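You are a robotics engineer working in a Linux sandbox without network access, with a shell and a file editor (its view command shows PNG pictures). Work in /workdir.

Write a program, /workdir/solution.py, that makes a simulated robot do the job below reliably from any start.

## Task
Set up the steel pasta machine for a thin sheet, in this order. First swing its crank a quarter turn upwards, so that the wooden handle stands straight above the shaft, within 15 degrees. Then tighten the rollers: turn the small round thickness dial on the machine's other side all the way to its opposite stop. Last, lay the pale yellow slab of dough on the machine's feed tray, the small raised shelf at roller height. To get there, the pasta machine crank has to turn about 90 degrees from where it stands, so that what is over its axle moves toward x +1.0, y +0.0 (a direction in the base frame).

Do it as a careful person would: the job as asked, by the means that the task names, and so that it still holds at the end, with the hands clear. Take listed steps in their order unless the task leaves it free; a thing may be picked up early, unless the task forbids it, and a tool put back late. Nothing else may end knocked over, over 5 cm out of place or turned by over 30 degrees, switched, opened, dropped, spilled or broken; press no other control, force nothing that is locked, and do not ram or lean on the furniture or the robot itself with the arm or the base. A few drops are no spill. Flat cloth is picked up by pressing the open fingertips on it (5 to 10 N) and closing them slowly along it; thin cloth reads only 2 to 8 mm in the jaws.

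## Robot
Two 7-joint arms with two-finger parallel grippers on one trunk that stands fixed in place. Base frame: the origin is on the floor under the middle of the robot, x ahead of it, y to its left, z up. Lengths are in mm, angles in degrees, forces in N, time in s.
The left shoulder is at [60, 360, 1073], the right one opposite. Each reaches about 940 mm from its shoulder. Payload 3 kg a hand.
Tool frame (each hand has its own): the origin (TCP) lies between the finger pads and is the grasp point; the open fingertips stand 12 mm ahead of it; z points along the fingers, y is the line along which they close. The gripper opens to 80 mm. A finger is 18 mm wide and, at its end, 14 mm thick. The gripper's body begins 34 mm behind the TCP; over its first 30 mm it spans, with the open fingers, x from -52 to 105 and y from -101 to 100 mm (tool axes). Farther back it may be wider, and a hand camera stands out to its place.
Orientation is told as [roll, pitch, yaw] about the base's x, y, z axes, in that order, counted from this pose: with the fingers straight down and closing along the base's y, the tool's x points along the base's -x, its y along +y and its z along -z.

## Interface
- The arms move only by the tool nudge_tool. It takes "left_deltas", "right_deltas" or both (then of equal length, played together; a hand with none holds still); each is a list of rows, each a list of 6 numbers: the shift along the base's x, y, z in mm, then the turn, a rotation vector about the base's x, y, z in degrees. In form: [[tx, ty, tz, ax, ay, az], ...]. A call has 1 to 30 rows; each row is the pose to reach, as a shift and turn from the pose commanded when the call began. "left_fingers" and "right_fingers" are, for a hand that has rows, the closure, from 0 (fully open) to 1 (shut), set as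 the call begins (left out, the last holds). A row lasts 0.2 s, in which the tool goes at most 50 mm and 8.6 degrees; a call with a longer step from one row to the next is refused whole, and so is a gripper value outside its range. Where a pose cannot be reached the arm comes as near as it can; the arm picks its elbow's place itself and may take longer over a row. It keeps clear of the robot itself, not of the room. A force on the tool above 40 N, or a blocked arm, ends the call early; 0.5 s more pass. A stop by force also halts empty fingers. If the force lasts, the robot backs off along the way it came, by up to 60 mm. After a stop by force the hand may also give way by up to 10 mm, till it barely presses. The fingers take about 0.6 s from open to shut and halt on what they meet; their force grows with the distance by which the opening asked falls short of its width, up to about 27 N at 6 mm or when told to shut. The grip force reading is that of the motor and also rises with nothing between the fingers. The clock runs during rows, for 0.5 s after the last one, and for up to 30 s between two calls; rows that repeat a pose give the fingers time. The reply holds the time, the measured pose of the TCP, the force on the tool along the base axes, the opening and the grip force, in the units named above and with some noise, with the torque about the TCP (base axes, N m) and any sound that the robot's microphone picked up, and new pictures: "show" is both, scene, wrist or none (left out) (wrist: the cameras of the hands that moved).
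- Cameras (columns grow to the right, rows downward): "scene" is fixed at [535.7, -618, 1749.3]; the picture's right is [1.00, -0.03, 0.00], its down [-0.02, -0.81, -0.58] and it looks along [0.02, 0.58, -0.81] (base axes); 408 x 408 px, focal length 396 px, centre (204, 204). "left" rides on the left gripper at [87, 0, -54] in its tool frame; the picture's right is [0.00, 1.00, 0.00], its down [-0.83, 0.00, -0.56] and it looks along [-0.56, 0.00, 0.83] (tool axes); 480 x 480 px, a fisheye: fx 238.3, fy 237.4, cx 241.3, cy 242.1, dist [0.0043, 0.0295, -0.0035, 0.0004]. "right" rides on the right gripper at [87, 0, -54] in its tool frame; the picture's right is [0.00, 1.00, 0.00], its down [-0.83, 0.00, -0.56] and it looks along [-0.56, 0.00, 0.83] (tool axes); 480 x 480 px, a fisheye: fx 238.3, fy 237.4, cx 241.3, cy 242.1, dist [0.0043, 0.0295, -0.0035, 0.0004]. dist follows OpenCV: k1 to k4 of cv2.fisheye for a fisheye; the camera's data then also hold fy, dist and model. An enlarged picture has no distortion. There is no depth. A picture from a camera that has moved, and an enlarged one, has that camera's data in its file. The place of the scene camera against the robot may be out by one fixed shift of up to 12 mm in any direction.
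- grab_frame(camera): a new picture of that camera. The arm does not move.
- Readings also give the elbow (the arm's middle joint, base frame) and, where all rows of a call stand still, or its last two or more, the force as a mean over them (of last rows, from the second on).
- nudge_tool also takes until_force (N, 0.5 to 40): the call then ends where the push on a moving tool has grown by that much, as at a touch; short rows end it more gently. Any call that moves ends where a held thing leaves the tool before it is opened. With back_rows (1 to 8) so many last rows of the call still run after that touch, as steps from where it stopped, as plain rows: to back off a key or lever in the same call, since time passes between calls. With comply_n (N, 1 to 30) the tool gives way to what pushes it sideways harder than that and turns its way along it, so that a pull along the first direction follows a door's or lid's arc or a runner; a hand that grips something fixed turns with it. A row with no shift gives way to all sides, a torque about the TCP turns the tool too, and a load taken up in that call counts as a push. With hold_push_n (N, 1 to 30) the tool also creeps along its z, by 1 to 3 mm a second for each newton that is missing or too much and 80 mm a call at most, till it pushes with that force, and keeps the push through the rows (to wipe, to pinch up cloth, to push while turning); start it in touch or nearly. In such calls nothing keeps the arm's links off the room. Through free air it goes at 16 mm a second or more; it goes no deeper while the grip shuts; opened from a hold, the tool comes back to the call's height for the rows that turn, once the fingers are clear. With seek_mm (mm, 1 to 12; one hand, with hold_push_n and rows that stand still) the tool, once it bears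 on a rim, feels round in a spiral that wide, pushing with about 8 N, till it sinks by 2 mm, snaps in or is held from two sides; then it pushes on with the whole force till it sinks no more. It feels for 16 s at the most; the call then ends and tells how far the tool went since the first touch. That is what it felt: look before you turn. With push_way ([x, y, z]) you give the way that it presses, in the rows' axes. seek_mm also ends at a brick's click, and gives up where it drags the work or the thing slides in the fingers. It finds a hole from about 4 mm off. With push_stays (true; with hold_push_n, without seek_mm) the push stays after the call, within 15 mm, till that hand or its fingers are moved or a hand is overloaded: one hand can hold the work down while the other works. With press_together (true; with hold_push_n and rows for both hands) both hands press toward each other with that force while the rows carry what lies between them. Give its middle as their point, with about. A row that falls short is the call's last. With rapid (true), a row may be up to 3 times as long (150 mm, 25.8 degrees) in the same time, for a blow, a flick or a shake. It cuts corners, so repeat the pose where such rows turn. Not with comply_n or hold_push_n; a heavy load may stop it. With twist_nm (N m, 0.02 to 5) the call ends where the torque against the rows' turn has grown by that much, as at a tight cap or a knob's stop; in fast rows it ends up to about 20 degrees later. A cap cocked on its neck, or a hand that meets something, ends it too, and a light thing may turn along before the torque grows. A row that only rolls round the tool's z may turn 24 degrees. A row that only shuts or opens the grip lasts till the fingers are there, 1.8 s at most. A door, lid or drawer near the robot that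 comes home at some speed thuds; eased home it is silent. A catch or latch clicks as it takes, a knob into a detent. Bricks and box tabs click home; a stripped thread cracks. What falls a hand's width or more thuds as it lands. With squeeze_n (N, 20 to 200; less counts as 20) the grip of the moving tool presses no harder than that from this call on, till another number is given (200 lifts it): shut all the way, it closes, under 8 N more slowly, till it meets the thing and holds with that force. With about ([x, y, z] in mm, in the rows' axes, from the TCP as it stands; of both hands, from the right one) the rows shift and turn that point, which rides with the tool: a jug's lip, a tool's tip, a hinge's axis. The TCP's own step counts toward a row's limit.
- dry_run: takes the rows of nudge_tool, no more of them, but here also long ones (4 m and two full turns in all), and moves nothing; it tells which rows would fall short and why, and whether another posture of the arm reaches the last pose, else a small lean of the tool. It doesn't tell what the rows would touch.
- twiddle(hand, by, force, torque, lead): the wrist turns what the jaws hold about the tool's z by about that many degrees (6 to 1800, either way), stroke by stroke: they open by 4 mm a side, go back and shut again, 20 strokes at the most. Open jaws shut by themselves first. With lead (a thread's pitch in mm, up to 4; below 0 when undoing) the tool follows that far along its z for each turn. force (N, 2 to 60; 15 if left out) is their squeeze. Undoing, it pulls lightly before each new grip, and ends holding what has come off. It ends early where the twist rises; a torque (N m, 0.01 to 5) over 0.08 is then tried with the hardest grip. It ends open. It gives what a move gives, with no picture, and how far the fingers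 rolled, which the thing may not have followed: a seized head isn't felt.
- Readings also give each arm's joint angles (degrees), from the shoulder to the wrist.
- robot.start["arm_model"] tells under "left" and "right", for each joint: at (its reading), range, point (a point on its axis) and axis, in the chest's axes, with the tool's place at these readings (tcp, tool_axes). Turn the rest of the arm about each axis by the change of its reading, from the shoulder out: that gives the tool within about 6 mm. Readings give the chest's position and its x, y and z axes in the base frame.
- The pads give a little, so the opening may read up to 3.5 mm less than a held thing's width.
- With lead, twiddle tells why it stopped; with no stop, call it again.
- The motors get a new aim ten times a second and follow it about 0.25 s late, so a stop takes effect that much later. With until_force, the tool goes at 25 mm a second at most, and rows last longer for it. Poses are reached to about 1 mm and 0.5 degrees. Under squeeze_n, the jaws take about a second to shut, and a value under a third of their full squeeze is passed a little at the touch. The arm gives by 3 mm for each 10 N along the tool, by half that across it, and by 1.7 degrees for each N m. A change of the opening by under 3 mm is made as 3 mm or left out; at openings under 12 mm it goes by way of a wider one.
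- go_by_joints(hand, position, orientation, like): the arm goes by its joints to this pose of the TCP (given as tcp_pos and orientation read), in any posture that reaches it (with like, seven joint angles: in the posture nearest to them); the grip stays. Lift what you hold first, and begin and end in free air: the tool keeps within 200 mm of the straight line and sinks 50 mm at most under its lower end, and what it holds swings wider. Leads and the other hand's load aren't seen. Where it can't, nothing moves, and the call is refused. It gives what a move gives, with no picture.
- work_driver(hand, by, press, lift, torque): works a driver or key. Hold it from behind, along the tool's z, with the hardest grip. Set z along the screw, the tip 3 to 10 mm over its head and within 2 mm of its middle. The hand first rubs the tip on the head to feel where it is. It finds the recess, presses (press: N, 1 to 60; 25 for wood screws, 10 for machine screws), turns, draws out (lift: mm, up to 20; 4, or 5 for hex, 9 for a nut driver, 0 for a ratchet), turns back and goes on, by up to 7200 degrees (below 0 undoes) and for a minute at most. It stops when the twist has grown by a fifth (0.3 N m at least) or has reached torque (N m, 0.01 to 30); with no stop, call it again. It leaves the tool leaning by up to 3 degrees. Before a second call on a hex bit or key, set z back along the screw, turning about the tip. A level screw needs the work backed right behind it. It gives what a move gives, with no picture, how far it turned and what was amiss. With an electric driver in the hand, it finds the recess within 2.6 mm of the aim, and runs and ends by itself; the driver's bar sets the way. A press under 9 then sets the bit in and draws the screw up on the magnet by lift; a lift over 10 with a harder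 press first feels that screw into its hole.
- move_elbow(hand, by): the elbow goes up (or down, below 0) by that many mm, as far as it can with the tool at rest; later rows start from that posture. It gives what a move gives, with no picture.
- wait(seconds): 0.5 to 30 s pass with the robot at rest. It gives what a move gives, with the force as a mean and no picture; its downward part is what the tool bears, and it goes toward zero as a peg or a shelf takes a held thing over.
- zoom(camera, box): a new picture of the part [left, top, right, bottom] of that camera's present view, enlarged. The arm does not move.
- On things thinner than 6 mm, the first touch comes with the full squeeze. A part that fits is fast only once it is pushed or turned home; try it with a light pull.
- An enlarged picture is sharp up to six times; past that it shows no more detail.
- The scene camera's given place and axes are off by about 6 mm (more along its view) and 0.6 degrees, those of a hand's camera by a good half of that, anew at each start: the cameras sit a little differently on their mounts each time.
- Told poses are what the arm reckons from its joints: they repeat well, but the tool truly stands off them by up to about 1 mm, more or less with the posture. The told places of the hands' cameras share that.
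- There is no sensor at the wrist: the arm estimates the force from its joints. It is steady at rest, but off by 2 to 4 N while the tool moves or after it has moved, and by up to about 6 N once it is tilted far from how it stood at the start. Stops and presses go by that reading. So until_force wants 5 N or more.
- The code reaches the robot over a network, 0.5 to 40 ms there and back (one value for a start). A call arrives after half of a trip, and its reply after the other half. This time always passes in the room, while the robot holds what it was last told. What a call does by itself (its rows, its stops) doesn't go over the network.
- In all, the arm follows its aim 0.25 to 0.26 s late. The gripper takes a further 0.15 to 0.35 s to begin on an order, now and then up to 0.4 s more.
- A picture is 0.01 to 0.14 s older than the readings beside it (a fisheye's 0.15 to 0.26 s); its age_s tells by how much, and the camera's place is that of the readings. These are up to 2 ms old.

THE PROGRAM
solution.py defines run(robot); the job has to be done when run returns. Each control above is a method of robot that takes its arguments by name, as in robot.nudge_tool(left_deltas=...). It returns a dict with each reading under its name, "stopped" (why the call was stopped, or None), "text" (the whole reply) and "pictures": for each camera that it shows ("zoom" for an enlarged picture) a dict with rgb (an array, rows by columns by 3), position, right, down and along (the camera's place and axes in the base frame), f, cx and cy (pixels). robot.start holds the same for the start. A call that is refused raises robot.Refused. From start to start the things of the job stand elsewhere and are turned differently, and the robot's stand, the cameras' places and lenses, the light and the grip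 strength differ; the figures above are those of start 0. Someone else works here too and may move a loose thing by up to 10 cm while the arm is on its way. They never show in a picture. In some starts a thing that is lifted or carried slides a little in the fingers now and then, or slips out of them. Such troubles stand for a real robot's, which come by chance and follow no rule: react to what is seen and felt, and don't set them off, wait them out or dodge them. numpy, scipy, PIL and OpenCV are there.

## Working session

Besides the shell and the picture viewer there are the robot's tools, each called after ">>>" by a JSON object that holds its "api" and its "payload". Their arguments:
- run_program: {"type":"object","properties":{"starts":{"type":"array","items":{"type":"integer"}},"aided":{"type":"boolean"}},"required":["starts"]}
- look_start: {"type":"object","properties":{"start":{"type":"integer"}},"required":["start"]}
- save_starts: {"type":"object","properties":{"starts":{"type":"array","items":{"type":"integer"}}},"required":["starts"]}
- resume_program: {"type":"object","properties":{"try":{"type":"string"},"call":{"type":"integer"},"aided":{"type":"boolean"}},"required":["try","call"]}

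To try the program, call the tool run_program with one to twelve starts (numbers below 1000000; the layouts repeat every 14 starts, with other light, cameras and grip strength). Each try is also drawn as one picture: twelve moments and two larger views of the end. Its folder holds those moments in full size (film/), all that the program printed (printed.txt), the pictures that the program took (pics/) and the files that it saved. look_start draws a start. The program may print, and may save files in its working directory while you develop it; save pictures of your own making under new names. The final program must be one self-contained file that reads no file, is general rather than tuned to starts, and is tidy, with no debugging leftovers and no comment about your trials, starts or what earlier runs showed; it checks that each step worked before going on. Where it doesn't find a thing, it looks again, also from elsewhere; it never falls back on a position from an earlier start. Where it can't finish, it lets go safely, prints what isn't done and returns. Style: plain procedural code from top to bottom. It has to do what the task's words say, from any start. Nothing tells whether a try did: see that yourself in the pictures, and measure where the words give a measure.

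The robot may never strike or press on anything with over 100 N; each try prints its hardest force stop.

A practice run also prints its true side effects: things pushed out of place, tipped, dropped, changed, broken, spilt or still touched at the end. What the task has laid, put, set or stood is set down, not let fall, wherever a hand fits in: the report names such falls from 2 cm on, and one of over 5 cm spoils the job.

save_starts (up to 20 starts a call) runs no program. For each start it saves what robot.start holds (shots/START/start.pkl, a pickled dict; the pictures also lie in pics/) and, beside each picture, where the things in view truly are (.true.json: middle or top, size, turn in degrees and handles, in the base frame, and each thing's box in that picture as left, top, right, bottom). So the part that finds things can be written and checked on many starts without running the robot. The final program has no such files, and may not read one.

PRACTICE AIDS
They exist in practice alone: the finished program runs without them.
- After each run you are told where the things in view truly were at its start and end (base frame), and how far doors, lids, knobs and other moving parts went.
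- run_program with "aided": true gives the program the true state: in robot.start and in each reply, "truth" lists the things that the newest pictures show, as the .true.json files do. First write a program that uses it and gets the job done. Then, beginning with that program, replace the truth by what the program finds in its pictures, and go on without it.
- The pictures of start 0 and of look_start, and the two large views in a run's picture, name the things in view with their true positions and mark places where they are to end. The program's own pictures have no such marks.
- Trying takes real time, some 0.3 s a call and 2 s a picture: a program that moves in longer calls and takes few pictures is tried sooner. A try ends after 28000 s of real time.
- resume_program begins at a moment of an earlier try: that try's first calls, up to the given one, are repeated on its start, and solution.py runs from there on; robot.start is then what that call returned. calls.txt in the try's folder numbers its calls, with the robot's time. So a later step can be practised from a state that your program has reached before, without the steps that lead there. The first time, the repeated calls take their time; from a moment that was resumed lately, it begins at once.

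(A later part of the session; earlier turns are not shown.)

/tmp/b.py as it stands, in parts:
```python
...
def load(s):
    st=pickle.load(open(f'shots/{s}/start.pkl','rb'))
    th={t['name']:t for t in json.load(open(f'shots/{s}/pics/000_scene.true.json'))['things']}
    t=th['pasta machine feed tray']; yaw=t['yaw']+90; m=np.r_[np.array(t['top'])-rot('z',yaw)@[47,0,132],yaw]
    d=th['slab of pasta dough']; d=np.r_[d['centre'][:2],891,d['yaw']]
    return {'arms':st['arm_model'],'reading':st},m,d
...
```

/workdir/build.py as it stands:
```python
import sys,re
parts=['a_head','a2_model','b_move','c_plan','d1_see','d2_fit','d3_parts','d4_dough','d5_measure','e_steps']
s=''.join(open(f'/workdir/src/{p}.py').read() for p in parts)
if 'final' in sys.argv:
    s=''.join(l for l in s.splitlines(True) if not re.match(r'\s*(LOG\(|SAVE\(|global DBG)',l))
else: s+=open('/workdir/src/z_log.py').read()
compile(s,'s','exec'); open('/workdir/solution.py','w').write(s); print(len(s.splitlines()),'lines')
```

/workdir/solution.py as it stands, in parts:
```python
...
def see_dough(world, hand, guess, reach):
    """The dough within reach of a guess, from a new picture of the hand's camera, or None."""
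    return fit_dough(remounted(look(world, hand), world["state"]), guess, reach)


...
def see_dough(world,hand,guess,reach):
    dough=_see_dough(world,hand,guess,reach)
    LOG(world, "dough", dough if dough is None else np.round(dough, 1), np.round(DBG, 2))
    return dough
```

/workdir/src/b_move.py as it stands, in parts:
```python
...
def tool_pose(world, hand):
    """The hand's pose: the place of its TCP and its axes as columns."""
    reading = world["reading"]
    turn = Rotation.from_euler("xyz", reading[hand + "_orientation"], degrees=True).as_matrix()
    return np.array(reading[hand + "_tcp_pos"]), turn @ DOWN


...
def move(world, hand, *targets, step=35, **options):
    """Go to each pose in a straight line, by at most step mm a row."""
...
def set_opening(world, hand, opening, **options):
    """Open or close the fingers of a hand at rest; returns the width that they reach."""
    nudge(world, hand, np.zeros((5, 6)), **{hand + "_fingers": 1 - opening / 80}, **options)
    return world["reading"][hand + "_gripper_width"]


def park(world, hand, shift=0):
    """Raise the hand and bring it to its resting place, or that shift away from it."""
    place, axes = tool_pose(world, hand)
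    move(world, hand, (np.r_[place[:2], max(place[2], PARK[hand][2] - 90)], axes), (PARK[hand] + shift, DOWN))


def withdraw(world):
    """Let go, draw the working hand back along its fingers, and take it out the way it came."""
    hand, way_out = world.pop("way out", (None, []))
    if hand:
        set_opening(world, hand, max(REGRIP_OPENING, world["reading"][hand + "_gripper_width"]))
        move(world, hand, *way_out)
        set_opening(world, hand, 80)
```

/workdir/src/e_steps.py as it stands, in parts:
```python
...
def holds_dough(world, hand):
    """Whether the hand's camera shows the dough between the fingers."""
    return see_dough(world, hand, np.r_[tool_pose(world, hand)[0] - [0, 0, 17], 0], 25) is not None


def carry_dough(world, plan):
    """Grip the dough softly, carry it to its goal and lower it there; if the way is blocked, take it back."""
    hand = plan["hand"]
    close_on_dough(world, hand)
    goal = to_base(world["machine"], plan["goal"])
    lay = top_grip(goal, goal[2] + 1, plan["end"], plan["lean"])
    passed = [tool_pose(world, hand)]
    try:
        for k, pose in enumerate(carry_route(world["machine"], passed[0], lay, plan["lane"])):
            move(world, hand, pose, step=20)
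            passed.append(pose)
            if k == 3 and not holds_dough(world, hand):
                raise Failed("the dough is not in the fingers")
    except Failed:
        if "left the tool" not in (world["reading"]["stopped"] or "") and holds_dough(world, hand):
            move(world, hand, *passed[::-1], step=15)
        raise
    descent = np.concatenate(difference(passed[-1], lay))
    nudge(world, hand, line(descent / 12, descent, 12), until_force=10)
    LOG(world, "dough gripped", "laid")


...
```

>>> {"api": "run_program", "payload": {"starts": [14,15,16,17,18,19,21,23], "aided": true}}

```text
start 14: the program ran to its end; ended at 237 s after 125 calls; force stops 0; side effects: none; picture: runs/019_start14/film.png
truly, at the start (base frame, mm): pasta machine crank middle [717.0, -64.0, 980.0], turned to 90.0 degrees (shut 0.0, open 360.0); pasta machine thickness dial middle [762.0, -5.0, 980.0], turned to 180.0 degrees (shut 0.0, open 180.0); slab of pasta dough middle [685.0, -400.0, 899.0], turned 180.0 degrees; pasta machine feed tray top [797.0, -20.0, 1012.0], turned -90.0 degrees; baking chest corks drawer middle [617.0, 498.0, 1318.0], slid to 0.0 (shut 0.0, open 115.0); plastic board middle [685.0, -400.0, 885.0], turned -180.0 degrees; pasta machine middle [693.0, -20.0, 952.0], turned -90.0 degrees
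truly, at the end (base frame, mm): pasta machine crank middle [736.0, -63.0, 1000.0], turned to 176.1 degrees (shut 0.0, open 360.0); pasta machine thickness dial middle [765.0, -5.0, 980.0], turned to 0.0 degrees (shut 0.0, open 180.0); slab of pasta dough middle [797.0, -20.0, 1020.0], turned -136.0 degrees; pasta machine feed tray top [797.0, -19.0, 1012.0], turned -90.0 degrees; radicchio leaf middle [630.0, 370.0, 892.0], turned -90.0 degrees; balcony door middle [91.0, 627.0, 1107.0], slid to 0.0 (shut 0.0, open 425.0)
truly, parts that move: pasta machine crank turns from 0 (shut) to 360 (open) degrees: 90 at the start, 89.7 to 176.1 on the way, 176.1 at the end; pasta machine thickness dial turns from 0 (shut) to 180 (open) degrees: 180 at the start, 0 to 180 on the way, 0 at the end; baking chest corks drawer slides from 0 (shut) to 115 (open) mm: 0 at the start, 0 to 0 on the way, 0 at the end; bench tool unit top drawer slides from 0 (shut) to 560 (open) mm: 0 at the start, 0 to 0 on the way, 0 at the end; baking chest crown caps drawer slides from 0 (shut) to 115 (open) mm: -0 at the start, -0 to -0 on the way, -0 at the end; salad spinner crank turns from 0 (shut) to 360 (open) degrees: 0 at the start, 0 to 0 on the way, 0 at the end; salad spinner lid turns from 0 (shut) to 100 (open) degrees: -0 at the start, -0 to -0 on the way, -0 at the end; salad spinner basket turns from 0 (shut) to 360 (open) degrees: 0 at the start, 0 to 0 on the way, 0 at the end

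start 15: the program ran to its end; ended at 246 s after 128 calls; force stops 0; side effects: none; picture: runs/019_start15/film.png
truly, at the start (base frame, mm): pasta machine crank middle [662.0, 313.0, 980.0], turned to 90.0 degrees (shut 0.0, open 360.0); pasta machine thickness dial middle [708.0, 371.0, 980.0], turned to 180.0 degrees (shut 0.0, open 180.0); slab of pasta dough middle [630.0, -23.0, 899.0], turned 180.0 degrees; pasta machine feed tray top [742.0, 357.0, 1012.0], turned -90.0 degrees; plastic board middle [630.0, -23.0, 885.0], turned 180.0 degrees; pasta machine middle [638.0, 357.0, 952.0], turned -90.0 degrees
truly, at the end (base frame, mm): pasta machine crank middle [683.0, 314.0, 1000.0], turned to 179.6 degrees (shut 0.0, open 360.0); pasta machine thickness dial middle [711.0, 372.0, 980.0], turned to -0.0 degrees (shut 0.0, open 180.0); slab of pasta dough middle [748.0, 357.0, 1020.0], turned 92.0 degrees; pasta machine feed tray top [743.0, 357.0, 1012.0], turned -90.0 degrees; pasta machine middle [639.0, 358.0, 952.0], turned -90.0 degrees
truly, parts that move: pasta machine crank turns from 0 (shut) to 360 (open) degrees: 90 at the start, 89.9 to 179.6 on the way, 179.6 at the end; pasta machine thickness dial turns from 0 (shut) to 180 (open) degrees: 180 at the start, -0 to 180 on the way, -0 at the end; salad spinner crank turns from 0 (shut) to 360 (open) degrees: 0 at the start, 0 to 0 on the way, 0 at the end; salad spinner lid turns from 0 (shut) to 100 (open) degrees: -0 at the start, -0 to -0 on the way, -0 at the end; salad spinner basket turns from 0 (shut) to 360 (open) degrees: 0 at the start, 0 to 0 on the way, 0 at the end; bench tool unit top drawer slides from 0 (shut) to 560 (open) mm: 0 at the start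, 0 to 0 on the way, 0 at the end

start 16: the program ran to its end; ended at 246 s after 129 calls; force stops 0; side effects: none; picture: runs/019_start16/film.png
truly, at the start (base frame, mm): pasta machine crank middle [712.0, 177.0, 980.0], turned to 90.0 degrees (shut 0.0, open 360.0); pasta machine thickness dial middle [758.0, 235.0, 980.0], turned to 180.0 degrees (shut 0.0, open 180.0); slab of pasta dough middle [680.0, -159.0, 899.0], turned 180.0 degrees; pasta machine feed tray top [792.0, 221.0, 1012.0], turned -90.0 degrees; baking chest corks drawer middle [667.0, 647.0, 1318.0], slid to 0.0 (shut 0.0, open 115.0); plastic board middle [680.0, -159.0, 885.0], turned 180.0 degrees; baking chest crown caps drawer middle [789.0, 647.0, 1318.0], slid to 0.0 (shut 0.0, open 115.0); baking chest mushroom drawer middle [789.0, 647.0, 1408.0], slid to 0.0 (shut 0.0, open 115.0); pasta machine middle [688.0, 221.0, 952.0], turned -90.0 degrees
truly, at the end (base frame, mm): pasta machine crank middle [732.0, 178.0, 1000.0], turned to 178.3 degrees (shut 0.0, open 360.0); pasta machine thickness dial middle [760.0, 236.0, 980.0], turned to -0.0 degrees (shut 0.0, open 180.0); slab of pasta dough middle [797.0, 222.0, 1020.0], turned -114.0 degrees; pasta machine feed tray top [793.0, 221.0, 1012.0], turned -90.0 degrees
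truly, parts that move: pasta machine crank turns from 0 (shut) to 360 (open) degrees: 90 at the start, 89.4 to 178.3 on the way, 178.3 at the end; pasta machine thickness dial turns from 0 (shut) to 180 (open) degrees: 180 at the start, -0 to 180 on the way, -0 at the end; baking chest corks drawer slides from 0 (shut) to 115 (open) mm: 0 at the start, 0 to 0 on the way, 0 at the end; baking chest crown caps drawer slides from 0 (shut) to 115 (open) mm: 0 at the start, 0 to 0 on the way, 0 at the end; baking chest mushroom drawer slides from 0 (shut) to 115 (open) mm: 0 at the start, 0 to 0 on the way, 0 at the end; salad spinner crank turns from 0 (shut) to 360 (open) degrees: 0 at the start, 0 to 0 on the way, 0 at the end; salad spinner lid turns from 0 (shut) to 100 (open) degrees: -0 at the start, -0 to -0 on the way, -0 at the end; salad spinner basket turns from 0 (shut) to 360 (open) degrees: 0 at the start, 0 to 0 on the way, 0 at the end

start 17: the program ran to its end; ended at 287 s after 145 calls; force stops 0; side effects: none; picture: runs/019_start17/film.png
truly, at the start (base frame, mm): pasta machine crank middle [662.0, 96.0, 980.0], turned to 90.0 degrees (shut 0.0, open 360.0); pasta machine thickness dial middle [707.0, 155.0, 980.0], turned to 180.0 degrees (shut 0.0, open 180.0); slab of pasta dough middle [630.0, -240.0, 899.0], turned 180.0 degrees; pasta machine feed tray top [742.0, 140.0, 1012.0], turned -90.0 degrees; baking chest corks drawer middle [617.0, 698.0, 1318.0], slid to 0.0 (shut 0.0, open 115.0); plastic board middle [630.0, -240.0, 885.0], turned -180.0 degrees; pasta machine middle [638.0, 140.0, 952.0], turned -90.0 degrees; radicchio leaf middle [705.0, 527.0, 892.0], turned 30.0 degrees; radicchio leaf middle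 [630.0, 570.0, 892.0], turned -90.0 degrees
truly, at the end (base frame, mm): pasta machine crank middle [683.0, 97.0, 1000.0], turned to 178.4 degrees (shut 0.0, open 360.0); pasta machine thickness dial middle [712.0, 155.0, 980.0], turned to -0.0 degrees (shut 0.0, open 180.0); slab of pasta dough middle [749.0, 140.0, 1020.0], turned -154.0 degrees; pasta machine feed tray top [745.0, 140.0, 1012.0], turned -91.0 degrees; plastic board middle [630.0, -240.0, 885.0], turned -180.0 degrees
truly, parts that move: pasta machine crank turns from 0 (shut) to 360 (open) degrees: 90 at the start, 89.9 to 178.4 on the way, 178.4 at the end; pasta machine thickness dial turns from 0 (shut) to 180 (open) degrees: 180 at the start, -0 to 180 on the way, -0 at the end; baking chest corks drawer slides from 0 (shut) to 115 (open) mm: 0 at the start, 0 to 0 on the way, 0 at the end; bench tool unit top drawer slides from 0 (shut) to 560 (open) mm: 0 at the start, 0 to 0 on the way, 0 at the end; salad spinner crank turns from 0 (shut) to 360 (open) degrees: 0 at the start, 0 to 0 on the way, 0 at the end; salad spinner lid turns from 0 (shut) to 100 (open) degrees: -0 at the start, -0 to -0 on the way, -0 at the end; salad spinner basket turns from 0 (shut) to 360 (open) degrees: 0 at the start, 0 to 0 on the way, 0 at the end; kitchen scale tare button slides from 0 (shut) to 2 (open) mm: -0 at the start, -0 to -0 on the way, -0 at the end
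Could not lay the dough on the tray this time: the dough has been moved and needs another grip

start 18: the program ran to its end; ended at 243 s after 127 calls; force stops 0; side effects: none; picture: runs/019_start18/film.png
truly, at the start (base frame, mm): pasta machine crank middle [662.0, 14.0, 980.0], turned to 90.0 degrees (shut 0.0, open 360.0); pasta machine thickness dial middle [707.0, 73.0, 980.0], turned to 180.0 degrees (shut 0.0, open 180.0); slab of pasta dough middle [630.0, -322.0, 899.0], turned 180.0 degrees; pasta machine feed tray top [742.0, 58.0, 1012.0], turned -90.0 degrees; baking chest corks drawer middle [617.0, 498.0, 1318.0], slid to 0.0 (shut 0.0, open 115.0); baking chest crown caps drawer middle [739.0, 498.0, 1318.0], slid to 0.0 (shut 0.0, open 115.0); plastic board middle [630.0, -322.0, 885.0], turned -180.0 degrees; radicchio leaf middle [630.0, 370.0, 892.0], turned -90.0 degrees; pasta machine middle [638.0, 58.0, 952.0], turned -90.0 degrees
truly, at the end (base frame, mm): pasta machine crank middle [682.0, 15.0, 1000.0], turned to 177.9 degrees (shut 0.0, open 360.0); pasta machine thickness dial middle [709.0, 73.0, 980.0], turned to 0.0 degrees (shut 0.0, open 180.0); slab of pasta dough middle [742.0, 54.0, 1020.0], turned -120.0 degrees; pasta machine feed tray top [742.0, 59.0, 1012.0], turned -90.0 degrees; baking chest corks drawer middle [617.0, 498.0, 1318.0], slid to 0.0 (shut 0.0, open 115.0); baking chest crown caps drawer middle [739.0, 498.0, 1318.0], slid to 0.0 (shut 0.0, open 115.0); radicchio leaf middle [630.0, 370.0, 892.0], turned -90.0 degrees; plastic board middle [630.0, -322.0, 885.0], turned -180.0 degrees
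truly, parts that move: pasta machine crank turns from 0 (shut) to 360 (open) degrees: 90 at the start, 89.7 to 177.9 on the way, 177.9 at the end; pasta machine thickness dial turns from 0 (shut) to 180 (open) degrees: 180 at the start, -0 to 180 on the way, 0 at the end; baking chest corks drawer slides from 0 (shut) to 115 (open) mm: 0 at the start, 0 to 0 on the way, 0 at the end; baking chest crown caps drawer slides from 0 (shut) to 115 (open) mm: 0 at the start, 0 to 0 on the way, 0 at the end; salad spinner crank turns from 0 (shut) to 360 (open) degrees: 0 at the start, 0 to 0 on the way, 0 at the end; salad spinner lid turns from 0 (shut) to 100 (open) degrees: -0 at the start, -0 to -0 on the way, -0 at the end; salad spinner basket turns from 0 (shut) to 360 (open) degrees: 0 at the start, 0 to 0 on the way, 0 at the end; balcony door slides from 0 (shut) to 425 (open) mm: 0 at the start, 0 to 0 on the way, 0 at the end

start 19: the program ran to its end; ended at 303 s after 160 calls; force stops 0; side effects: none; picture: runs/019_start19/film.png
truly, at the start (base frame, mm): pasta machine crank middle [603.0, -410.0, 980.0], turned to 90.0 degrees (shut 0.0, open 360.0); pasta machine thickness dial middle [676.0, -401.0, 980.0], turned to 180.0 degrees (shut 0.0, open 180.0); slab of pasta dough middle [342.0, -625.0, 899.0], turned 135.0 degrees; pasta machine feed tray top [690.0, -436.0, 1012.0], turned -135.0 degrees; plastic board middle [342.0, -625.0, 885.0], turned 135.0 degrees; pasta machine middle [616.0, -362.0, 952.0], turned -135.0 degrees
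truly, at the end (base frame, mm): pasta machine crank middle [615.0, -422.0, 1000.0], turned to 179.2 degrees (shut 0.0, open 360.0); pasta machine thickness dial middle [676.0, -400.0, 980.0], turned to -0.0 degrees (shut 0.0, open 180.0); slab of pasta dough middle [690.0, -437.0, 1020.0], turned -134.0 degrees; pasta machine feed tray top [689.0, -434.0, 1012.0], turned -135.0 degrees; balcony door middle [649.0, 521.0, 1107.0], slid to 0.0 (shut 0.0, open 425.0); pasta machine middle [614.0, -360.0, 952.0], turned -135.0 degrees
truly, parts that move: pasta machine crank turns from 0 (shut) to 360 (open) degrees: 90 at the start, 90 to 179.2 on the way, 179.2 at the end; pasta machine thickness dial turns from 0 (shut) to 180 (open) degrees: 180 at the start, -0 to 180 on the way, -0 at the end; balcony door slides from 0 (shut) to 425 (open) mm: 0 at the start, 0 to 0 on the way, 0 at the end; bench tool unit top drawer slides from 0 (shut) to 560 (open) mm: 0 at the start, 0 to 0 on the way, 0 at the end; kitchen scale tare button slides from 0 (shut) to 2 (open) mm: -0 at the start, -0 to -0 on the way, -0 at the end; salad spinner crank turns from 0 (shut) to 360 (open) degrees: 0 at the start, 0 to 0 on the way, 0 at the end; salad spinner lid turns from 0 (shut) to 100 (open) degrees: -0 at the start, -0 to -0 on the way, -0 at the end; salad spinner basket turns from 0 (shut) to 360 (open) degrees: 0 at the start, 0 to 0 on the way, 0 at the end

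start 21: the program ran to its end; ended at 271 s after 144 calls; force stops 0; side effects: none; picture: runs/019_start21/film.png
truly, at the start (base frame, mm): pasta machine crank middle [444.0, 493.0, 980.0], turned to 90.0 degrees (shut 0.0, open 360.0); pasta machine thickness dial middle [435.0, 566.0, 980.0], turned to 180.0 degrees (shut 0.0, open 180.0); slab of pasta dough middle [659.0, 232.0, 899.0], turned -135.0 degrees; pasta machine feed tray top [469.0, 580.0, 1012.0], turned -45.0 degrees; pasta machine middle [396.0, 506.0, 952.0], turned -45.0 degrees; jug of rice middle [693.0, 526.0, 930.0], turned 135.0 degrees; plastic board middle [659.0, 232.0, 885.0], turned -135.0 degrees
truly, at the end (base frame, mm): pasta machine crank middle [458.0, 507.0, 1000.0], turned to 178.0 degrees (shut 0.0, open 360.0); pasta machine thickness dial middle [437.0, 568.0, 980.0], turned to 0.0 degrees (shut 0.0, open 180.0); slab of pasta dough middle [477.0, 578.0, 1020.0], turned -45.0 degrees; pasta machine feed tray top [471.0, 581.0, 1012.0], turned -46.0 degrees; pasta machine middle [396.0, 507.0, 952.0], turned -46.0 degrees
truly, parts that move: pasta machine crank turns from 0 (shut) to 360 (open) degrees: 90 at the start, 90 to 178 on the way, 178 at the end; pasta machine thickness dial turns from 0 (shut) to 180 (open) degrees: 180 at the start, -0 to 180 on the way, 0 at the end; bench tool unit top drawer slides from 0 (shut) to 560 (open) mm: 0 at the start, 0 to 0 on the way, 0 at the end; salad spinner lid turns from 0 (shut) to 100 (open) degrees: -0 at the start, -0 to -0 on the way, -0 at the end; salad spinner basket turns from 0 (shut) to 360 (open) degrees: 0 at the start, 0 to 0 on the way, 0 at the end; bench tool unit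 middle drawer slides from 0 (shut) to 560 (open) mm: 0 at the start, 0 to 0 on the way, 0 at the end

start 23: the program ran to its end; ended at 266 s after 142 calls; force stops 0; side effects: none; picture: runs/019_start23/film.png
truly, at the start (base frame, mm): pasta machine crank middle [759.0, 186.0, 980.0], turned to 90.0 degrees (shut 0.0, open 360.0); pasta machine thickness dial middle [805.0, 244.0, 980.0], turned to 180.0 degrees (shut 0.0, open 180.0); slab of pasta dough middle [727.0, -150.0, 899.0], turned 180.0 degrees; pasta machine feed tray top [839.0, 230.0, 1012.0], turned -90.0 degrees; pasta machine middle [735.0, 230.0, 952.0], turned -90.0 degrees; plastic board middle [727.0, -150.0, 885.0], turned 180.0 degrees
truly, at the end (base frame, mm): pasta machine crank middle [778.0, 186.0, 1000.0], turned to 173.9 degrees (shut 0.0, open 360.0); pasta machine thickness dial middle [806.0, 245.0, 980.0], turned to -0.0 degrees (shut 0.0, open 180.0); slab of pasta dough middle [842.0, 227.0, 1020.0], turned -121.0 degrees; pasta machine feed tray top [839.0, 231.0, 1012.0], turned -89.0 degrees; pasta machine middle [734.0, 229.0, 952.0], turned -89.0 degrees; jug of rice middle [959.0, 33.0, 930.0], turned 90.0 degrees; plastic board middle [727.0, -150.0, 885.0], turned 180.0 degrees
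truly, parts that move: pasta machine crank turns from 0 (shut) to 360 (open) degrees: 90 at the start, 90 to 173.9 on the way, 173.9 at the end; pasta machine thickness dial turns from 0 (shut) to 180 (open) degrees: 180 at the start, -0 to 180 on the way, -0 at the end; bench tool unit top drawer slides from 0 (shut) to 560 (open) mm: 0 at the start, 0 to 0 on the way, 0 at the end; salad spinner crank turns from 0 (shut) to 360 (open) degrees: 0 at the start, 0 to 0 on the way, 0 at the end; salad spinner lid turns from 0 (shut) to 100 (open) degrees: -0 at the start, -0 to -0 on the way, -0 at the end; salad spinner basket turns from 0 (shut) to 360 (open) degrees: 0 at the start, 0 to 0 on the way, 0 at the end; kitchen scale tare button slides from 0 (shut) to 2 (open) mm: -0 at the start, -0 to -0 on the way, -0 at the end
Could not lay the dough on the tray this time: -0.0012499999999999734 is not a number from 0 to 1
Could not see that the crank still stands this time: -0.0012499999999999734 is not a number from 0 to 1
Could not see that the crank still stands this time: -0.0012499999999999734 is not a number from 0 to 1
Not done: see that the crank still stands
```

```bash
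cd /workdir && python3 - <<'EOF'
def sub(f,a,b):
    s=open(f).read(); assert s.count(a)==1,(f,a,s.count(a)); open(f,'w').write(s.replace(a,b))
sub('/workdir/src/b_move.py','1 - opening / 80}','max(1 - opening / 80, 0)}')
EOF
grep -n "opening / 80" src/b_move.py; for s in 14 15 16 17 18 19 21 23; do echo == $s; grep -E "found|plan|crank|dough gripped" runs/019_start$s/log.txt | cut -c1-150; echo -n "minfit "; grep " fit " runs/019_start$s/log.txt | sed 's/.*\] \([0-9.-]*\) \([0-9.-]*\) #.*/\1 \2/' | awk '{m=$1>$2?$1:$2; print m}' | sort -n | head -3 | tr '\n' ' '; echo; done
```

```text
45:    nudge(world, hand, np.zeros((5, 6)), **{hand + "_fingers": max(1 - opening / 80, 0)}, **options)
== 14
3.7 found [748. -16. 880.   0.] 2.72 [326, 274, 396, 979, 379, 262, 334] # [750. -20. 880.   0.]
3.7 plan right 25 90 -25 46 0 # 
25.8 crank 1.0 0.75 # 0.0
43.4 crank 49.0 0.59 # 44.599999999999994
60.4 crank 88.0 0.68 # 86.1
74.3 plan left -44 -90 -35 62 0 # 
177.6 dough found [ 681. -402.  884.    0.] [ 686.2 -401.3  884.9  181. ] [0.72 0.68] # ([685.0, -400.0, 899.0], 180.0, 0)
177.6 plan right -18 1 0 45 -112 20 # 
198.8 dough gripped [56.1, 56.1, 56.1, 56.1] # (([685.0, -400.0, 899.0], 180.0, 0), ([1.8, -0.1, -0.6], [0.05, 0.12, 0.09], 56.1, 1.7, None))
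215.5 dough gripped laid # (([637.0, -20.0, 1049.0], -180.0, 0), ([0.7, -0.6, -0.3], [0.13, 0.11, 0.16], 56.1, 1.0, None))
230.7 crank 86.0 0.72 # 86.1
minfit 0.31 0.32 0.33 
== 15
10.5 found [684. 352. 880.   0.] 2.06 [632, 580, 474, 855, 458, 308, 221] # [695. 357. 880.   0.]
10.5 plan left 25 -90 -25 46 26 # 
27.1 crank -1.0 0.83 # 0.0
46.0 crank 45.0 0.77 # 45.400000000000006
64.8 crank 90.0 0.77 # 89.6
77.3 plan left -44 -90 -35 62 0 # 
182.5 dough found [627. -30. 885.   1.] [639.1 -23.5 883.3 179. ] [0.67 0.61] # ([630.0, -23.0, 899.0], 180.0, 0)
182.5 plan left 0 -1 0 -89 -112 2 # 
204.2 dough gripped [54.3, 54.3, 54.3, 54.3] # (([630.0, -23.0, 899.0], 180.0, 0), ([-0.3, 0.0, 1.3], [0.06, 0.28, -0.01], 54.3, 2.7, None))
223.8 dough gripped laid # (([585.0, 352.0, 1049.0], -180.0, 0), ([-0.6, 0.5, 1.3], [0.13, 0.29, 0.08], 54.3, 2.4, None))
239.6 crank 91.0 0.81 # 89.6
minfit 0.3 0.32 0.38 
== 16
4.2 found [736. 216. 880.   0.] 1.93 [342, 395, 393, 1017, 465, 272, 200] # [745. 221. 880.   0.]
4.2 plan left 25 -90 -50 46 27 # 
26.2 crank 0.0 0.79 # 0.0
44.4 crank 46.0 0.61 # 43.5
61.8 crank 90.0 0.67 # 88.30000000000001
75.1 plan left -44 -90 -35 62 0 # 
177.9 dough found [ 673. -164.  885.    1.] [ 685.1 -162.6  885.4  178.7] [0.55 0.64] # ([680.0, -159.0, 899.0], 180.0, 0)
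177.9 plan left 28 -181 0 -104 -135 22 # 
205.6 dough gripped [55.4, 55.4, 55.4, 55.4] # (([634.0, -145.0, 899.0], -179.0, 0), ([0.4, -0.1, -0.1], [-0.07, 0.09, -0.19], 55.4, 1.6, None))
222.9 dough gripped laid # (([614.0, 218.0, 1050.0], -180.0, 0), ([-0.1, -0.7, 1.7], [-0.2, 0.11, -0.16], 55.4, 1.8, None))
239.4 crank 91.0 0.69 # 88.30000000000001
minfit 0.29 0.29 0.33 
== 17
4.2 found [696. 144. 880.   0.] 2.38 [474, 500, 579, 1208, 488, 346, 327] # [695. 140. 880.   0.]
4.2 plan right 25 90 -25 46 0 # 
27.1 crank 2.0 0.76 # 0.0
44.8 crank 48.0 0.68 # 45.30000000000001
62.0 crank 90.0 0.7 # 88.4
76.5 plan left -44 -90 -35 62 0 # 
178.4 dough found [ 628. -236.  887.   -1.] [ 633.4 -239.6  886.7  184.5] [0.73 0.63] # ([630.0, -240.0, 899.0], 180.0, 0)
178.4 plan left 35 -175 0 -121 -112 21 # 
213.3 dough found [ 652. -269.  887.   -1.] [ 660.5 -270.3  886.8  184.6] [0.61 0.64] # ([658.0, -270.0, 899.0], -178.0, 0)
213.3 plan right 35 185 0 209 -112 36 # 
243.3 dough gripped [55.5, 55.5, 55.5, 55.5] # (([658.0, -270.0, 899.0], -178.0, 0), ([-1.2, 0.6, 0.1], [0.01, 0.3, 0.16], 55.5, 1.3, None))
259.7 dough gripped laid # (([588.0, 142.0, 1052.0], -179.0, 0), ([-1.4, 0.1, -0.9], [-0.1, -0.02, 0.05], 55.5, 0.9, None))
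280.1 crank 90.0 0.82 # 88.4
minfit 0.28 0.33 0.37 
== 18
3.1 found [684.  60. 880.   0.] 1.66 [400, 359, 395, 803, 390, 296, 249] # [695.  58. 880.   0.]
3.1 plan right 25 90 -25 46 0 # 
25.8 crank 1.0 0.77 # 0.0
44.4 crank 49.0 0.57 # 44.30000000000001
62.1 crank 89.0 0.66 # 87.9
76.4 plan left -44 -90 -35 62 0 # 
178.9 dough found [ 623. -319.  884.    1.] [ 635.  -321.1  882.3  180.2] [0.84 0.68] # ([630.0, -322.0, 899.0], 180.0, 0)
178.9 plan right -18 0 0 61 -112 13 # 
201.6 dough gripped [48.6, 55.8, 55.4, 55.8] # (([630.0, -322.0, 899.0], -180.0, 0), ([0.2, 0.2, 1.0], [0.11, 0.02, -0.12], 55.8, 0.7, None))
219.2 dough gripped laid # (([579.0, 57.0, 1050.0], 180.0, 0), ([0.2, 0.7, 1.4], [0.14, -0.05, 0.04], 55.8, 0.9, None))
235.6 crank 88.0 0.74 # 87.9
minfit 0.3 0.32 0.32 
== 19
4.6 found [ 652. -400.  880.  -45.] 2.09 [438, 443, 603, 1255, 534, 345, 295] # [ 656.8 -402.8  880.   -45. ]
4.6 plan right 10 90 -10 31 12 # 
25.5 crank 0.0 0.83 # 0.0
43.1 crank 30.0 0.79 # 29.900000000000006
60.6 crank 59.0 0.74 # 59.19999999999999
78.5 crank 87.0 0.61 # 89.19999999999999
91.3 plan right -38 270 -35 27 31 # 
241.9 dough found [ 343. -631.  885.  -44.] [ 343.2 -625.6  885.5  135.4] [0.75 0.69] # ([342.0, -625.0, 899.0], 135.0, 0)
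241.9 plan right 0 -45 0 46 -112 2 # 
264.2 dough gripped [55.2, 55.2, 55.2, 55.2] # (([342.0, -625.0, 899.0], 135.0, 0), ([-0.2, 0.9, 0.4], [-0.08, 0.2, 0.07], 55.2, 1.5, None))
282.4 dough gripped laid # (([574.0, -326.0, 1050.0], 135.0, 0), ([-1.2, 1.4, 1.5], [-0.15, 0.01, 0.08], 55.2, 1.4, None))
296.9 crank 90.0 0.8 # 89.19999999999999
minfit 0.35 0.37 0.38 
== 21
4.5 found [436. 556. 880.  45.] 1.65 [397, 318, 385, 878, 278, 215, 193] # [435.8 546.8 880.   45. ]
4.5 plan left 25 -90 -25 46 26 # 
26.1 crank 0.0 0.85 # 0.0
45.0 crank 45.0 0.66 # 44.900000000000006
63.5 crank 88.0 0.73 # 88.0
76.4 plan left -44 -90 0 37 14 # 
205.4 dough found [657. 233. 886.  45.] [661.5 234.5 886.3 225.5] [0.76 0.68] # ([659.0, 232.0, 899.0], -135.0, 0)
205.4 plan left 0 46 0 135 -112 2 # 
230.0 dough gripped [53.7, 53.7, 53.7, 53.7] # (([659.0, 232.0, 899.0], -135.0, 0), ([-0.9, -0.4, -0.6], [0.19, -0.08, 0.03], 53.7, 1.8, None))
248.2 dough gripped laid # (([360.0, 466.0, 1051.0], -135.0, 0), ([0.0, -0.1, 0.3], [0.01, -0.02, 0.18], 53.7, 2.0, None))
265.3 crank 89.0 0.77 # 88.0
minfit 0.34 0.35 0.36 
== 23
9.9 found [804. 228. 880.   0.] 1.8 [472, 437, 601, 723, 410, 368, 257] # [792. 230. 880.   0.]
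9.9 plan left 25 -90 -50 31 34 # 
27.4 crank 2.0 0.65 # 0.0
44.1 crank 30.0 0.61 # 28.799999999999997
60.9 crank 57.0 0.71 # 56.099999999999994
77.5 crank 86.0 0.59 # 83.9
91.0 plan left -44 -90 -35 47 9 # 
194.2 dough found [ 735. -150.  884.    1.] [ 734.2 -149.6  888.   182. ] [0.73 0.65] # ([727.0, -150.0, 899.0], 180.0, 0)
194.2 plan left 35 -178 0 -119 -112 21 # 
222.1 dough gripped [56.0, 56.0, 56.0, 56.0] # (([727.0, -150.0, 899.0], 180.0, 0), ([0.5, -0.1, -1.8], [-0.15, 0.06, -0.07], 56.0, 1.5, None))
240.5 dough gripped laid # (([682.0, 223.0, 1049.0], 180.0, 0), ([-1.0, 0.2, -1.3], [0.01, 0.07, -0.18], 56.0, 1.5, None))
255.9 dough found [ 838.  217. 1011.    1.] [ 841.6  226.8 1010.2  241.7] [0.63 0.74] # ([842.0, 227.0, 1020.0], -121.0, 0)
259.4 crank 87.0 0.69 # 83.9
266.0 crank 87.0 0.71 # 83.9
minfit 0.24 0.25 0.28 
```

View /workdir/runs/019_start23/film.png

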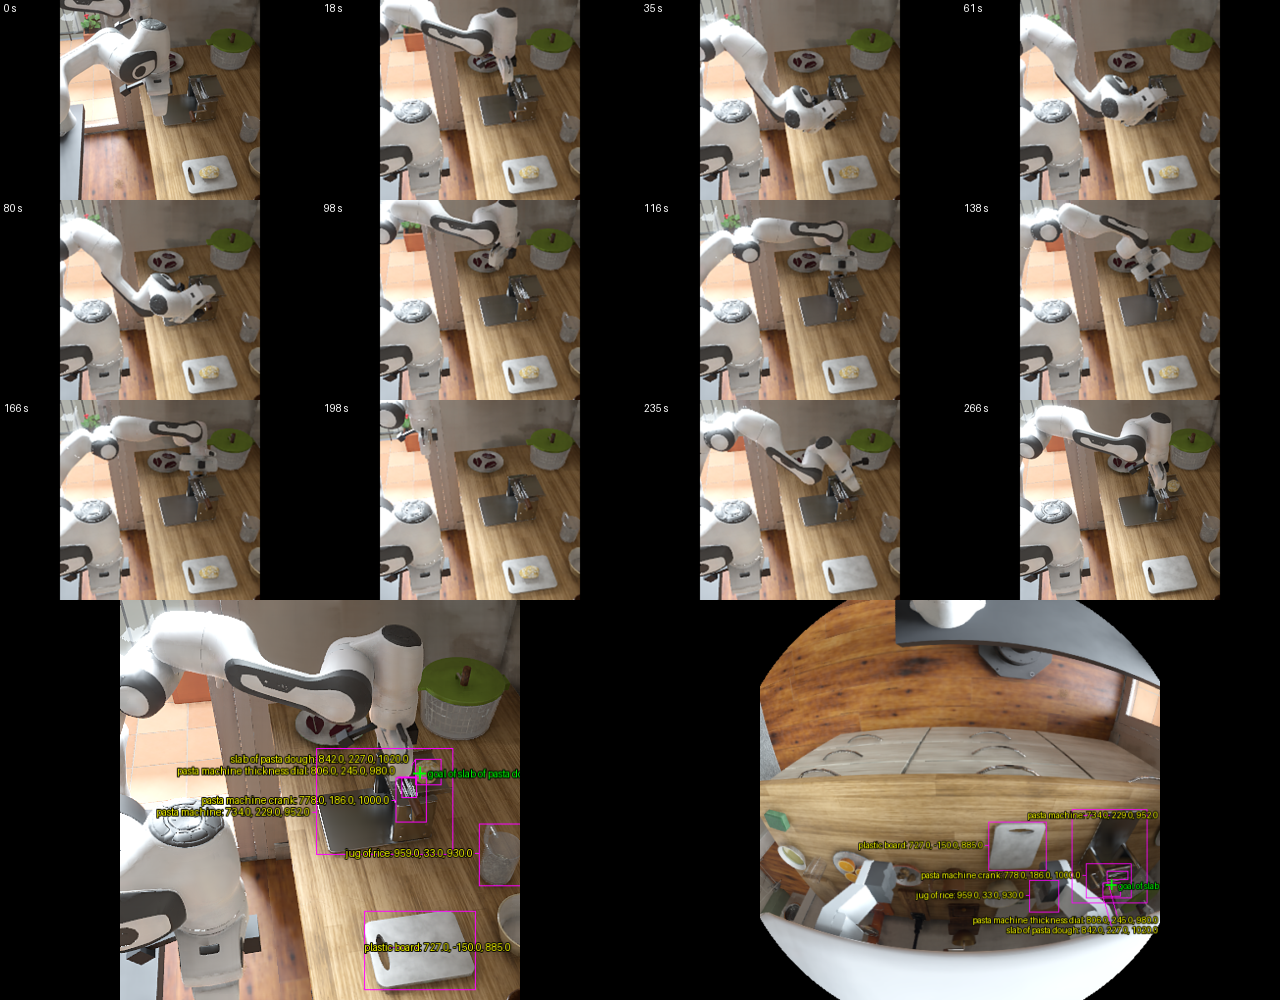

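```bash
cd /workdir && cat > /tmp/h.py <<'EOF'
import pickle,glob,re,numpy as np
for d in sorted(glob.glob('/workdir/runs/01[359]_*')):
    try: L=[x for x in pickle.load(open(d+'/log.pkl','rb')) if x[0]!='pic']
    except Exception as e: print(d,e); continue
    lines=open(d+'/log.txt').read().splitlines()
    if len(L)!=len(lines): print(d,'len',len(L),len(lines)); continue
    for i in range(1,len(L)):
        if 'dough gripped' in lines[i-1] and 'laid' not in lines[i-1] and ' dough ' in lines[i]:
            r=L[i][1]; h=min(('left','right'),key=lambda h:r[h+'_tcp_pos'][2])
            m=re.search(r'dough \[([^\]]*)\] (\[[^\]]*\])',lines[i])
            print(d[-11:], np.round(np.array(m.group(1).split(),float)[:3]-r[h+'_tcp_pos']+[0,0,17],1) if m else None, m and m.group(2), r[h+'_gripper_width'], r[h+'_grip_force'], (r['stopped'] or '')[:70])
EOF
python3 /tmp/h.py; grep -n "dough gripped" -A4 runs/013_start3/log.txt | cut -c1-200 | head -14; cat runs/013_start3/printed.txt
```

```text
/013_start3 None None 80.0 0.1 
/013_start3 [ 3.9 -0.3 -2.9] [0.44 0.75] 54.0 1.3 
015_start10 [ 2.9 -2.9 -2.4] [0.56 0.87] 54.9 1.8 
015_start11 None None 56.2 0.1 
015_start11 [ 6.8  0.3 -3.7] [0.69 0.87] 55.8 1.2 
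015_start12 [-0.9 -3.4 -2.7] [0.41 0.82] 55.6 1.3 
015_start13 [-0.8 -0.1 -6.3] [0.46 0.85] 54.2 2.0 
/015_start6 [ 0.3 -1.2 -2.1] [0.44 0.85] 55.1 1.3 
/015_start8 [ 1.1 -0.8  0.3] [0.7  0.89] 56.0 1.7 
019_start14 [ 7.3 -3.3 -1.9] [0.63 0.88] 56.1 1.3 
019_start15 [ 0.2  0.1 -0.1] [0.52 0.88] 54.3 2.8 
019_start16 [ 0.8 -0.5 -2.3] [0.41 0.84] 55.4 0.7 
019_start17 [ 0.   1.2 -0.6] [0.65 0.84] 55.5 2.0 
019_start18 [ 5.   0.1 -2.5] [0.58 0.9 ] 55.8 0.7 
019_start19 [ 0.7 -0.1  0. ] [0.51 0.89] 55.2 1.6 
019_start21 [ 2.9  2.2 -2.7] [0.62 0.91] 53.7 1.8 
019_start23 [-0.3 -1.  -4.4] [0.54 0.8 ] 56.0 1.4 
54:275.6 dough gripped 55.6 # ([2.4, -0.9, 4.7], [0.1, 0.22, 0.2], 55.6, 1.2, None)
55-301.0 dough found [536. -95. 886.   0.] [543.3 -98.3 885.5 177.5] [0.24 0.47] # ([543.0, -94.0, 888.0], 173.0, 0)
56-301.0 plan left 0 -2 -75 1 1 0 # 
57-308.2 dough [543.1 -93.7 883.5  -4.2] [0.28 0.54] # ([543.0, -94.0, 888.0], 173.0, 0)
58-310.1 dough [543.7 -93.6 882.1 178.6] [0.27 0.51] # ([543.0, -94.0, 888.0], 173.0, 0)
--
62:322.3 dough gripped 54.0 # ([1.0, 1.2, 1.4], [-0.11, 0.0, -0.02], 54.0, 1.6, None)
63-329.6 dough [ 562.4  136.5 1038.7  171.5] [0.44 0.75] # ([558.0, 136.0, 1052.0], 173.0, 0)
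64-342.3 fit [ 6.921e+02  1.386e+02  8.805e+02 -1.000e-01] 0.36 0.36 # [694.  140.2 880.    1. ]
65-342.3 dough [ 740.2  136.7 1012.6  106.4] [0.57 0.78] # ([742.0, 139.0, 1020.0], 100.0, 0)
66-355.5 fit [694.7 141.7 880.3   0. ] 0.33 0.38 # [694.  140.2 880.    1. ]
Could not lay the dough on the tray this time: the dough needs another grip
Could not lay the dough on the tray this time: the left hand does not get to its pose
Could not lay the dough on the tray this time: stopped in row 6 (left hand): the held thing left the tool; the commanded pose is now the measured one
```

```bash
cd /workdir && python3 - <<'EOF'
def sub(f,a,b):
    s=open(f).read(); assert s.count(a)==1,(f,a,s.count(a)); open(f,'w').write(s.replace(a,b))
E='/workdir/src/e_steps.py'
sub(E,'''    return see_dough(world, hand, np.r_[tool_pose(world, hand)[0] - [0, 0, 17], 0], 25) is not None
''','''    held = np.r_[tool_pose(world, hand)[0] - [0, 0, 17], 0]
    dough = see_dough(world, hand, held, 25)
    return dough is not None and dough[2] > held[2] - 16
''')
sub(E,'''        if "left the tool" not in (world["reading"]["stopped"] or "") and holds_dough(world, hand):
            move(world, hand, *passed[::-1], step=15)
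        raise
''','''        move(world, hand, *passed[:0:-1], step=20)
        if holds_dough(world, hand):
            move(world, hand, passed[0], step=10)
        raise
''')
sub(E,'''carry it to its goal and lower it there; if the way is blocked, take it back."""''','''carry it to its goal and lower it there; on any trouble, go back the same way."""''')
B='/workdir/src/b_move.py'
sub(B,'''    """Let go, draw the working hand back along its fingers, and take it out the way it came."""''','''    """Let go, and take the working hand out the way it came, or else straight up."""''')
sub(B,'''        move(world, hand, *way_out)
''','''        try:
            move(world, hand, *way_out)
        except Failed:
            park(world, hand)
''')
EOF
python3 build.py final && cp solution.py /tmp/final1.py && sed -n '/the three steps/,$p' solution.py
```

```text
966 lines
# ---------------------------------------------------------------- the three steps

def come_in(world, plan):
    """Bring the planned hand to where it is ready to grip; returns the pictures taken on the way."""
    hand, way, pictures = plan["hand"], plan["route"][:5], []
    for k, pose in enumerate(way):
        world["way out"] = hand, way[max(k - 1, 0)::-1]
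        move(world, hand, pose)
        if k in (1, 2, 3):
            pictures.append(follow_machine(world, hand))
    set_opening(world, hand, REGRIP_OPENING)
    return pictures


def turn_part(world, plan, place, angle, stroke, width, squeeze):
    """Grip a turning part (place gives its grip point for an angle), turn with it by stroke, and let go."""
    hand = plan["hand"]
    first = plan["first"] + max(-stroke, 0)
    arc = [side_grip(world["machine"], place(angle + part), plan, first + part)
           for part in np.linspace(0, stroke, int(abs(stroke) / 3) + 2)]
    move(world, hand, backed(arc[0], 70))
    try:
        move(world, hand, arc[0], step=10, until_force=15)
        if abs(set_opening(world, hand, 0, squeeze_n=squeeze) - width) > 5:
            raise Failed("the fingers did not close on the part")
        nudge(world, hand, [np.concatenate(difference(arc[0], pose)) for pose in arc[1:]])
    finally:
        set_opening(world, hand, REGRIP_OPENING)
        free = tool_pose(world, hand)[0], arc[0][1]
        move(world, hand, free, backed(free, 70), step=15)


def raise_crank(world):
    """Swing the crank upright in strokes, gripping its handle from the side."""
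    plan = plan_crank(world, world["machine"], world["crank"])
    pictures = come_in(world, plan) + [follow_machine(world, plan["hand"])]
    angle = measure_crank(world, pictures)
    for _ in range(8):
        if angle is None:
            raise Failed("the crank's handle does not show")
        world["crank"] = angle
        if abs(90 - angle) < 6:
            return
        stroke = np.clip(90 - angle, -plan["sweep"], plan["sweep"])
        turn_part(world, plan, handle_place, angle, stroke, HANDLE_WIDTH, 20)
        angle = measure_crank(world, [follow_machine(world, plan["hand"], 1.5)], angle + stroke)
    raise Failed("the handle does not come upright")


def tighten_dial(world):
    """Turn the dial in strokes until its mark points up and no longer follows the fingers."""
    plan = plan_dial(world, world["machine"])
    come_in(world, plan)
    angle = measure_dial(world, plan)
    for _ in range(14):
        stroke = np.clip(195 - angle, 15, plan["sweep"])
        turn_part(world, plan, lambda _: DIAL_GRIP, angle, stroke, DIAL_WIDTH, 200)
        before, angle = angle, measure_dial(world, plan)
        if angle > 172 and angle - before < stroke - 8:
            return
    raise Failed("the dial does not come to its stop")


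def straddle_dough(world, plan, dough):
    """Follow the dough down, also if it is moved, until it lies between the open fingers."""
    hand, heights = plan["hand"], [110, 45, 0]
    move(world, hand, *plan["route"][:3])
    for _ in range(14):
        seen = see_dough(world, hand, dough, 130 if heights else 25)
        if seen is None and heights:
            raise Failed("the dough is not where it was seen")
        along, across, _ = (99, 99, 99) if seen is None else np.abs(to_machine(dough, seen[:3]))
        if not heights:
            if along < 25 and across < 7:
                return
            heights = [110, 45, 0]
        else:
            dough = seen
            if heights == [0] and max(along / 2, across) > 5:
                heights = [45, 0]
        heading = plan["heading"] + wrap(2 * (dough[3] + plan["skew"] - plan["heading"])) / 2
        if abs(heading - plan["heading"]) < 6:
            heading = plan["heading"]
        place, axes = top_grip(dough, dough[2], heading, plan["lean"])
        if np.linalg.norm(place[:2] - plan["route"][3][0][:2]) > 12 or heading != plan["heading"]:
            rest = carry_route(world["machine"], (place, axes), plan["route"][-3], plan["lane"])
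            route = [(place + [0, 0, 45], axes), (place, axes), *rest]
            if route_costs(world, hand, world["machine"], 90, [route])[0] > 150:
                raise Failed("the dough has been moved and needs another grip")
        height = heights.pop(0)
        if height:
            move(world, hand, at_height(dough, tool_pose(world, hand), 55), (place + [0, 0, height], axes), step=20)
        else:
            move(world, hand, (place + [0, 0, 9], axes), step=4, until_force=8)
            touched = nudge(world, hand, line([0, 0, -1, 0, 0, 0], [0, 0, -19, 0, 0, 0], 19), until_force=8)
            move(world, hand, (tool_pose(world, hand)[0] + [0, 0, 2] if touched else place, axes))
    raise Failed("the dough does not lie still")


def close_on_dough(world, hand):
    """Close the fingers softly, and wait until they have come to rest."""
    widths = [set_opening(world, hand, DOUGH_OPENING, squeeze_n=20)]
    for _ in range(12):
        nudge(world, hand, np.zeros((2, 6)))
        widths.append(world["reading"][hand + "_gripper_width"])
        if len(widths) > 3 and np.ptp(widths[-3:]) < 1:
            break


def holds_dough(world, hand):
    """Whether the hand's camera shows the dough between the fingers."""
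    held = np.r_[tool_pose(world, hand)[0] - [0, 0, 17], 0]
    dough = see_dough(world, hand, held, 25)
    return dough is not None and dough[2] > held[2] - 16


def carry_dough(world, plan):
    """Grip the dough softly, carry it to its goal and lower it there; on any trouble, go back the same way."""
    hand = plan["hand"]
    close_on_dough(world, hand)
    goal = to_base(world["machine"], plan["goal"])
    lay = top_grip(goal, goal[2] + 1, plan["end"], plan["lean"])
    passed = [tool_pose(world, hand)]
    try:
        for k, pose in enumerate(carry_route(world["machine"], passed[0], lay, plan["lane"])):
            move(world, hand, pose, step=20)
            passed.append(pose)
            if k == 3 and not holds_dough(world, hand):
                raise Failed("the dough is not in the fingers")
    except Failed:
        move(world, hand, *passed[:0:-1], step=20)
        if holds_dough(world, hand):
            move(world, hand, passed[0], step=10)
        raise
    descent = np.concatenate(difference(passed[-1], lay))
    nudge(world, hand, line(descent / 12, descent, 12), until_force=10)


def move_dough(world, plan, dough):
    """Carry out a plan for the dough; the hand ends open, above where it stopped."""
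    hand = plan["hand"]
    try:
        straddle_dough(world, plan, dough)
        carry_dough(world, plan)
    finally:
        place, axes = at_height(world["machine"], tool_pose(world, hand), 220)
        middle = (plan["heading"] + plan["end"]) / 2
        heading = middle + wrap(np.degrees(np.arctan2(-axes[0, 1], axes[1, 1])) - middle)
        world["way out"] = hand, [halfway_out(hand, place, heading), (PARK[hand], DOWN)]
        set_opening(world, hand, 80)
        move(world, hand, (place, axes), step=20)


def on_tray(world, dough):
    """Whether the dough was found, and near the middle of the feed tray."""
    return dough is not None and (np.abs(to_machine(world["machine"], dough[:3]) - TRAY) < [18, 28, 14]).all()


def lay_dough(world):
    """Move the dough to the tray, by way of a handier place if need be, and see that it lies there."""
    dough = find_dough(world)
    if on_tray(world, dough):
        return
    try:
        plan = plan_dough(world, world["machine"], dough, TRAY, TRAY_ANGLES)
    except Failed:
        move_dough(world, plan_dough(world, world["machine"], dough, HANDY_PLACE, {0: 0, -15: 5}), dough)
        withdraw(world)
        dough = find_dough(world)
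        plan = plan_dough(world, world["machine"], dough, TRAY, TRAY_ANGLES)
    move_dough(world, plan, dough)
    follow_machine(world, plan["hand"])
    if not on_tray(world, see_dough(world, plan["hand"], np.r_[to_base(world["machine"], TRAY), 0], 60)):
        raise Failed("the dough does not lie on the tray")


def check_crank(world):
    """See that the crank still stands upright, and set it again if not."""
    plan = plan_look(world, world["machine"], to_base(world["machine"], [-60, -90, 0]))
    world["way out"] = plan["hand"], plan["route"][:1]
    move(world, plan["hand"], *plan["route"])
    angle = measure_crank(world, [follow_machine(world, plan["hand"])], 90)
    withdraw(world)
    if angle is None or abs(90 - angle) > 10:
        raise_crank(world)


def run(robot):
    """Do the steps in their order, each with a few tries."""
    start = robot.start
    world = {"robot": robot, "arms": start["arm_model"], "reading": start, "crank": 0.0, "lost": True}
    world["first pictures"] = [prepare(start["pictures"][camera], camera, start.get(camera + "_gripper_width"))
                               for camera in CAMERAS]
    steps = [("swing the crank upright", raise_crank, 4), ("turn the dial to its stop", tighten_dial, 4),
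             ("lay the dough on the tray", lay_dough, 7), ("see that the crank still stands", check_crank, 2)]
    for k, (name, step, tries) in enumerate(steps):
        for _ in range(tries):
            try:
                try:
                    if world.pop("lost", False):
                        find_machine(world)
                    step(world)
                    break
                finally:
                    withdraw(world)
            except (Failed, robot.Refused) as trouble:
                print(f"Could not {name} this time: {trouble}")
        else:
            print("Not done:", "; ".join(name for name, _, _ in steps[k:]))
            break
```

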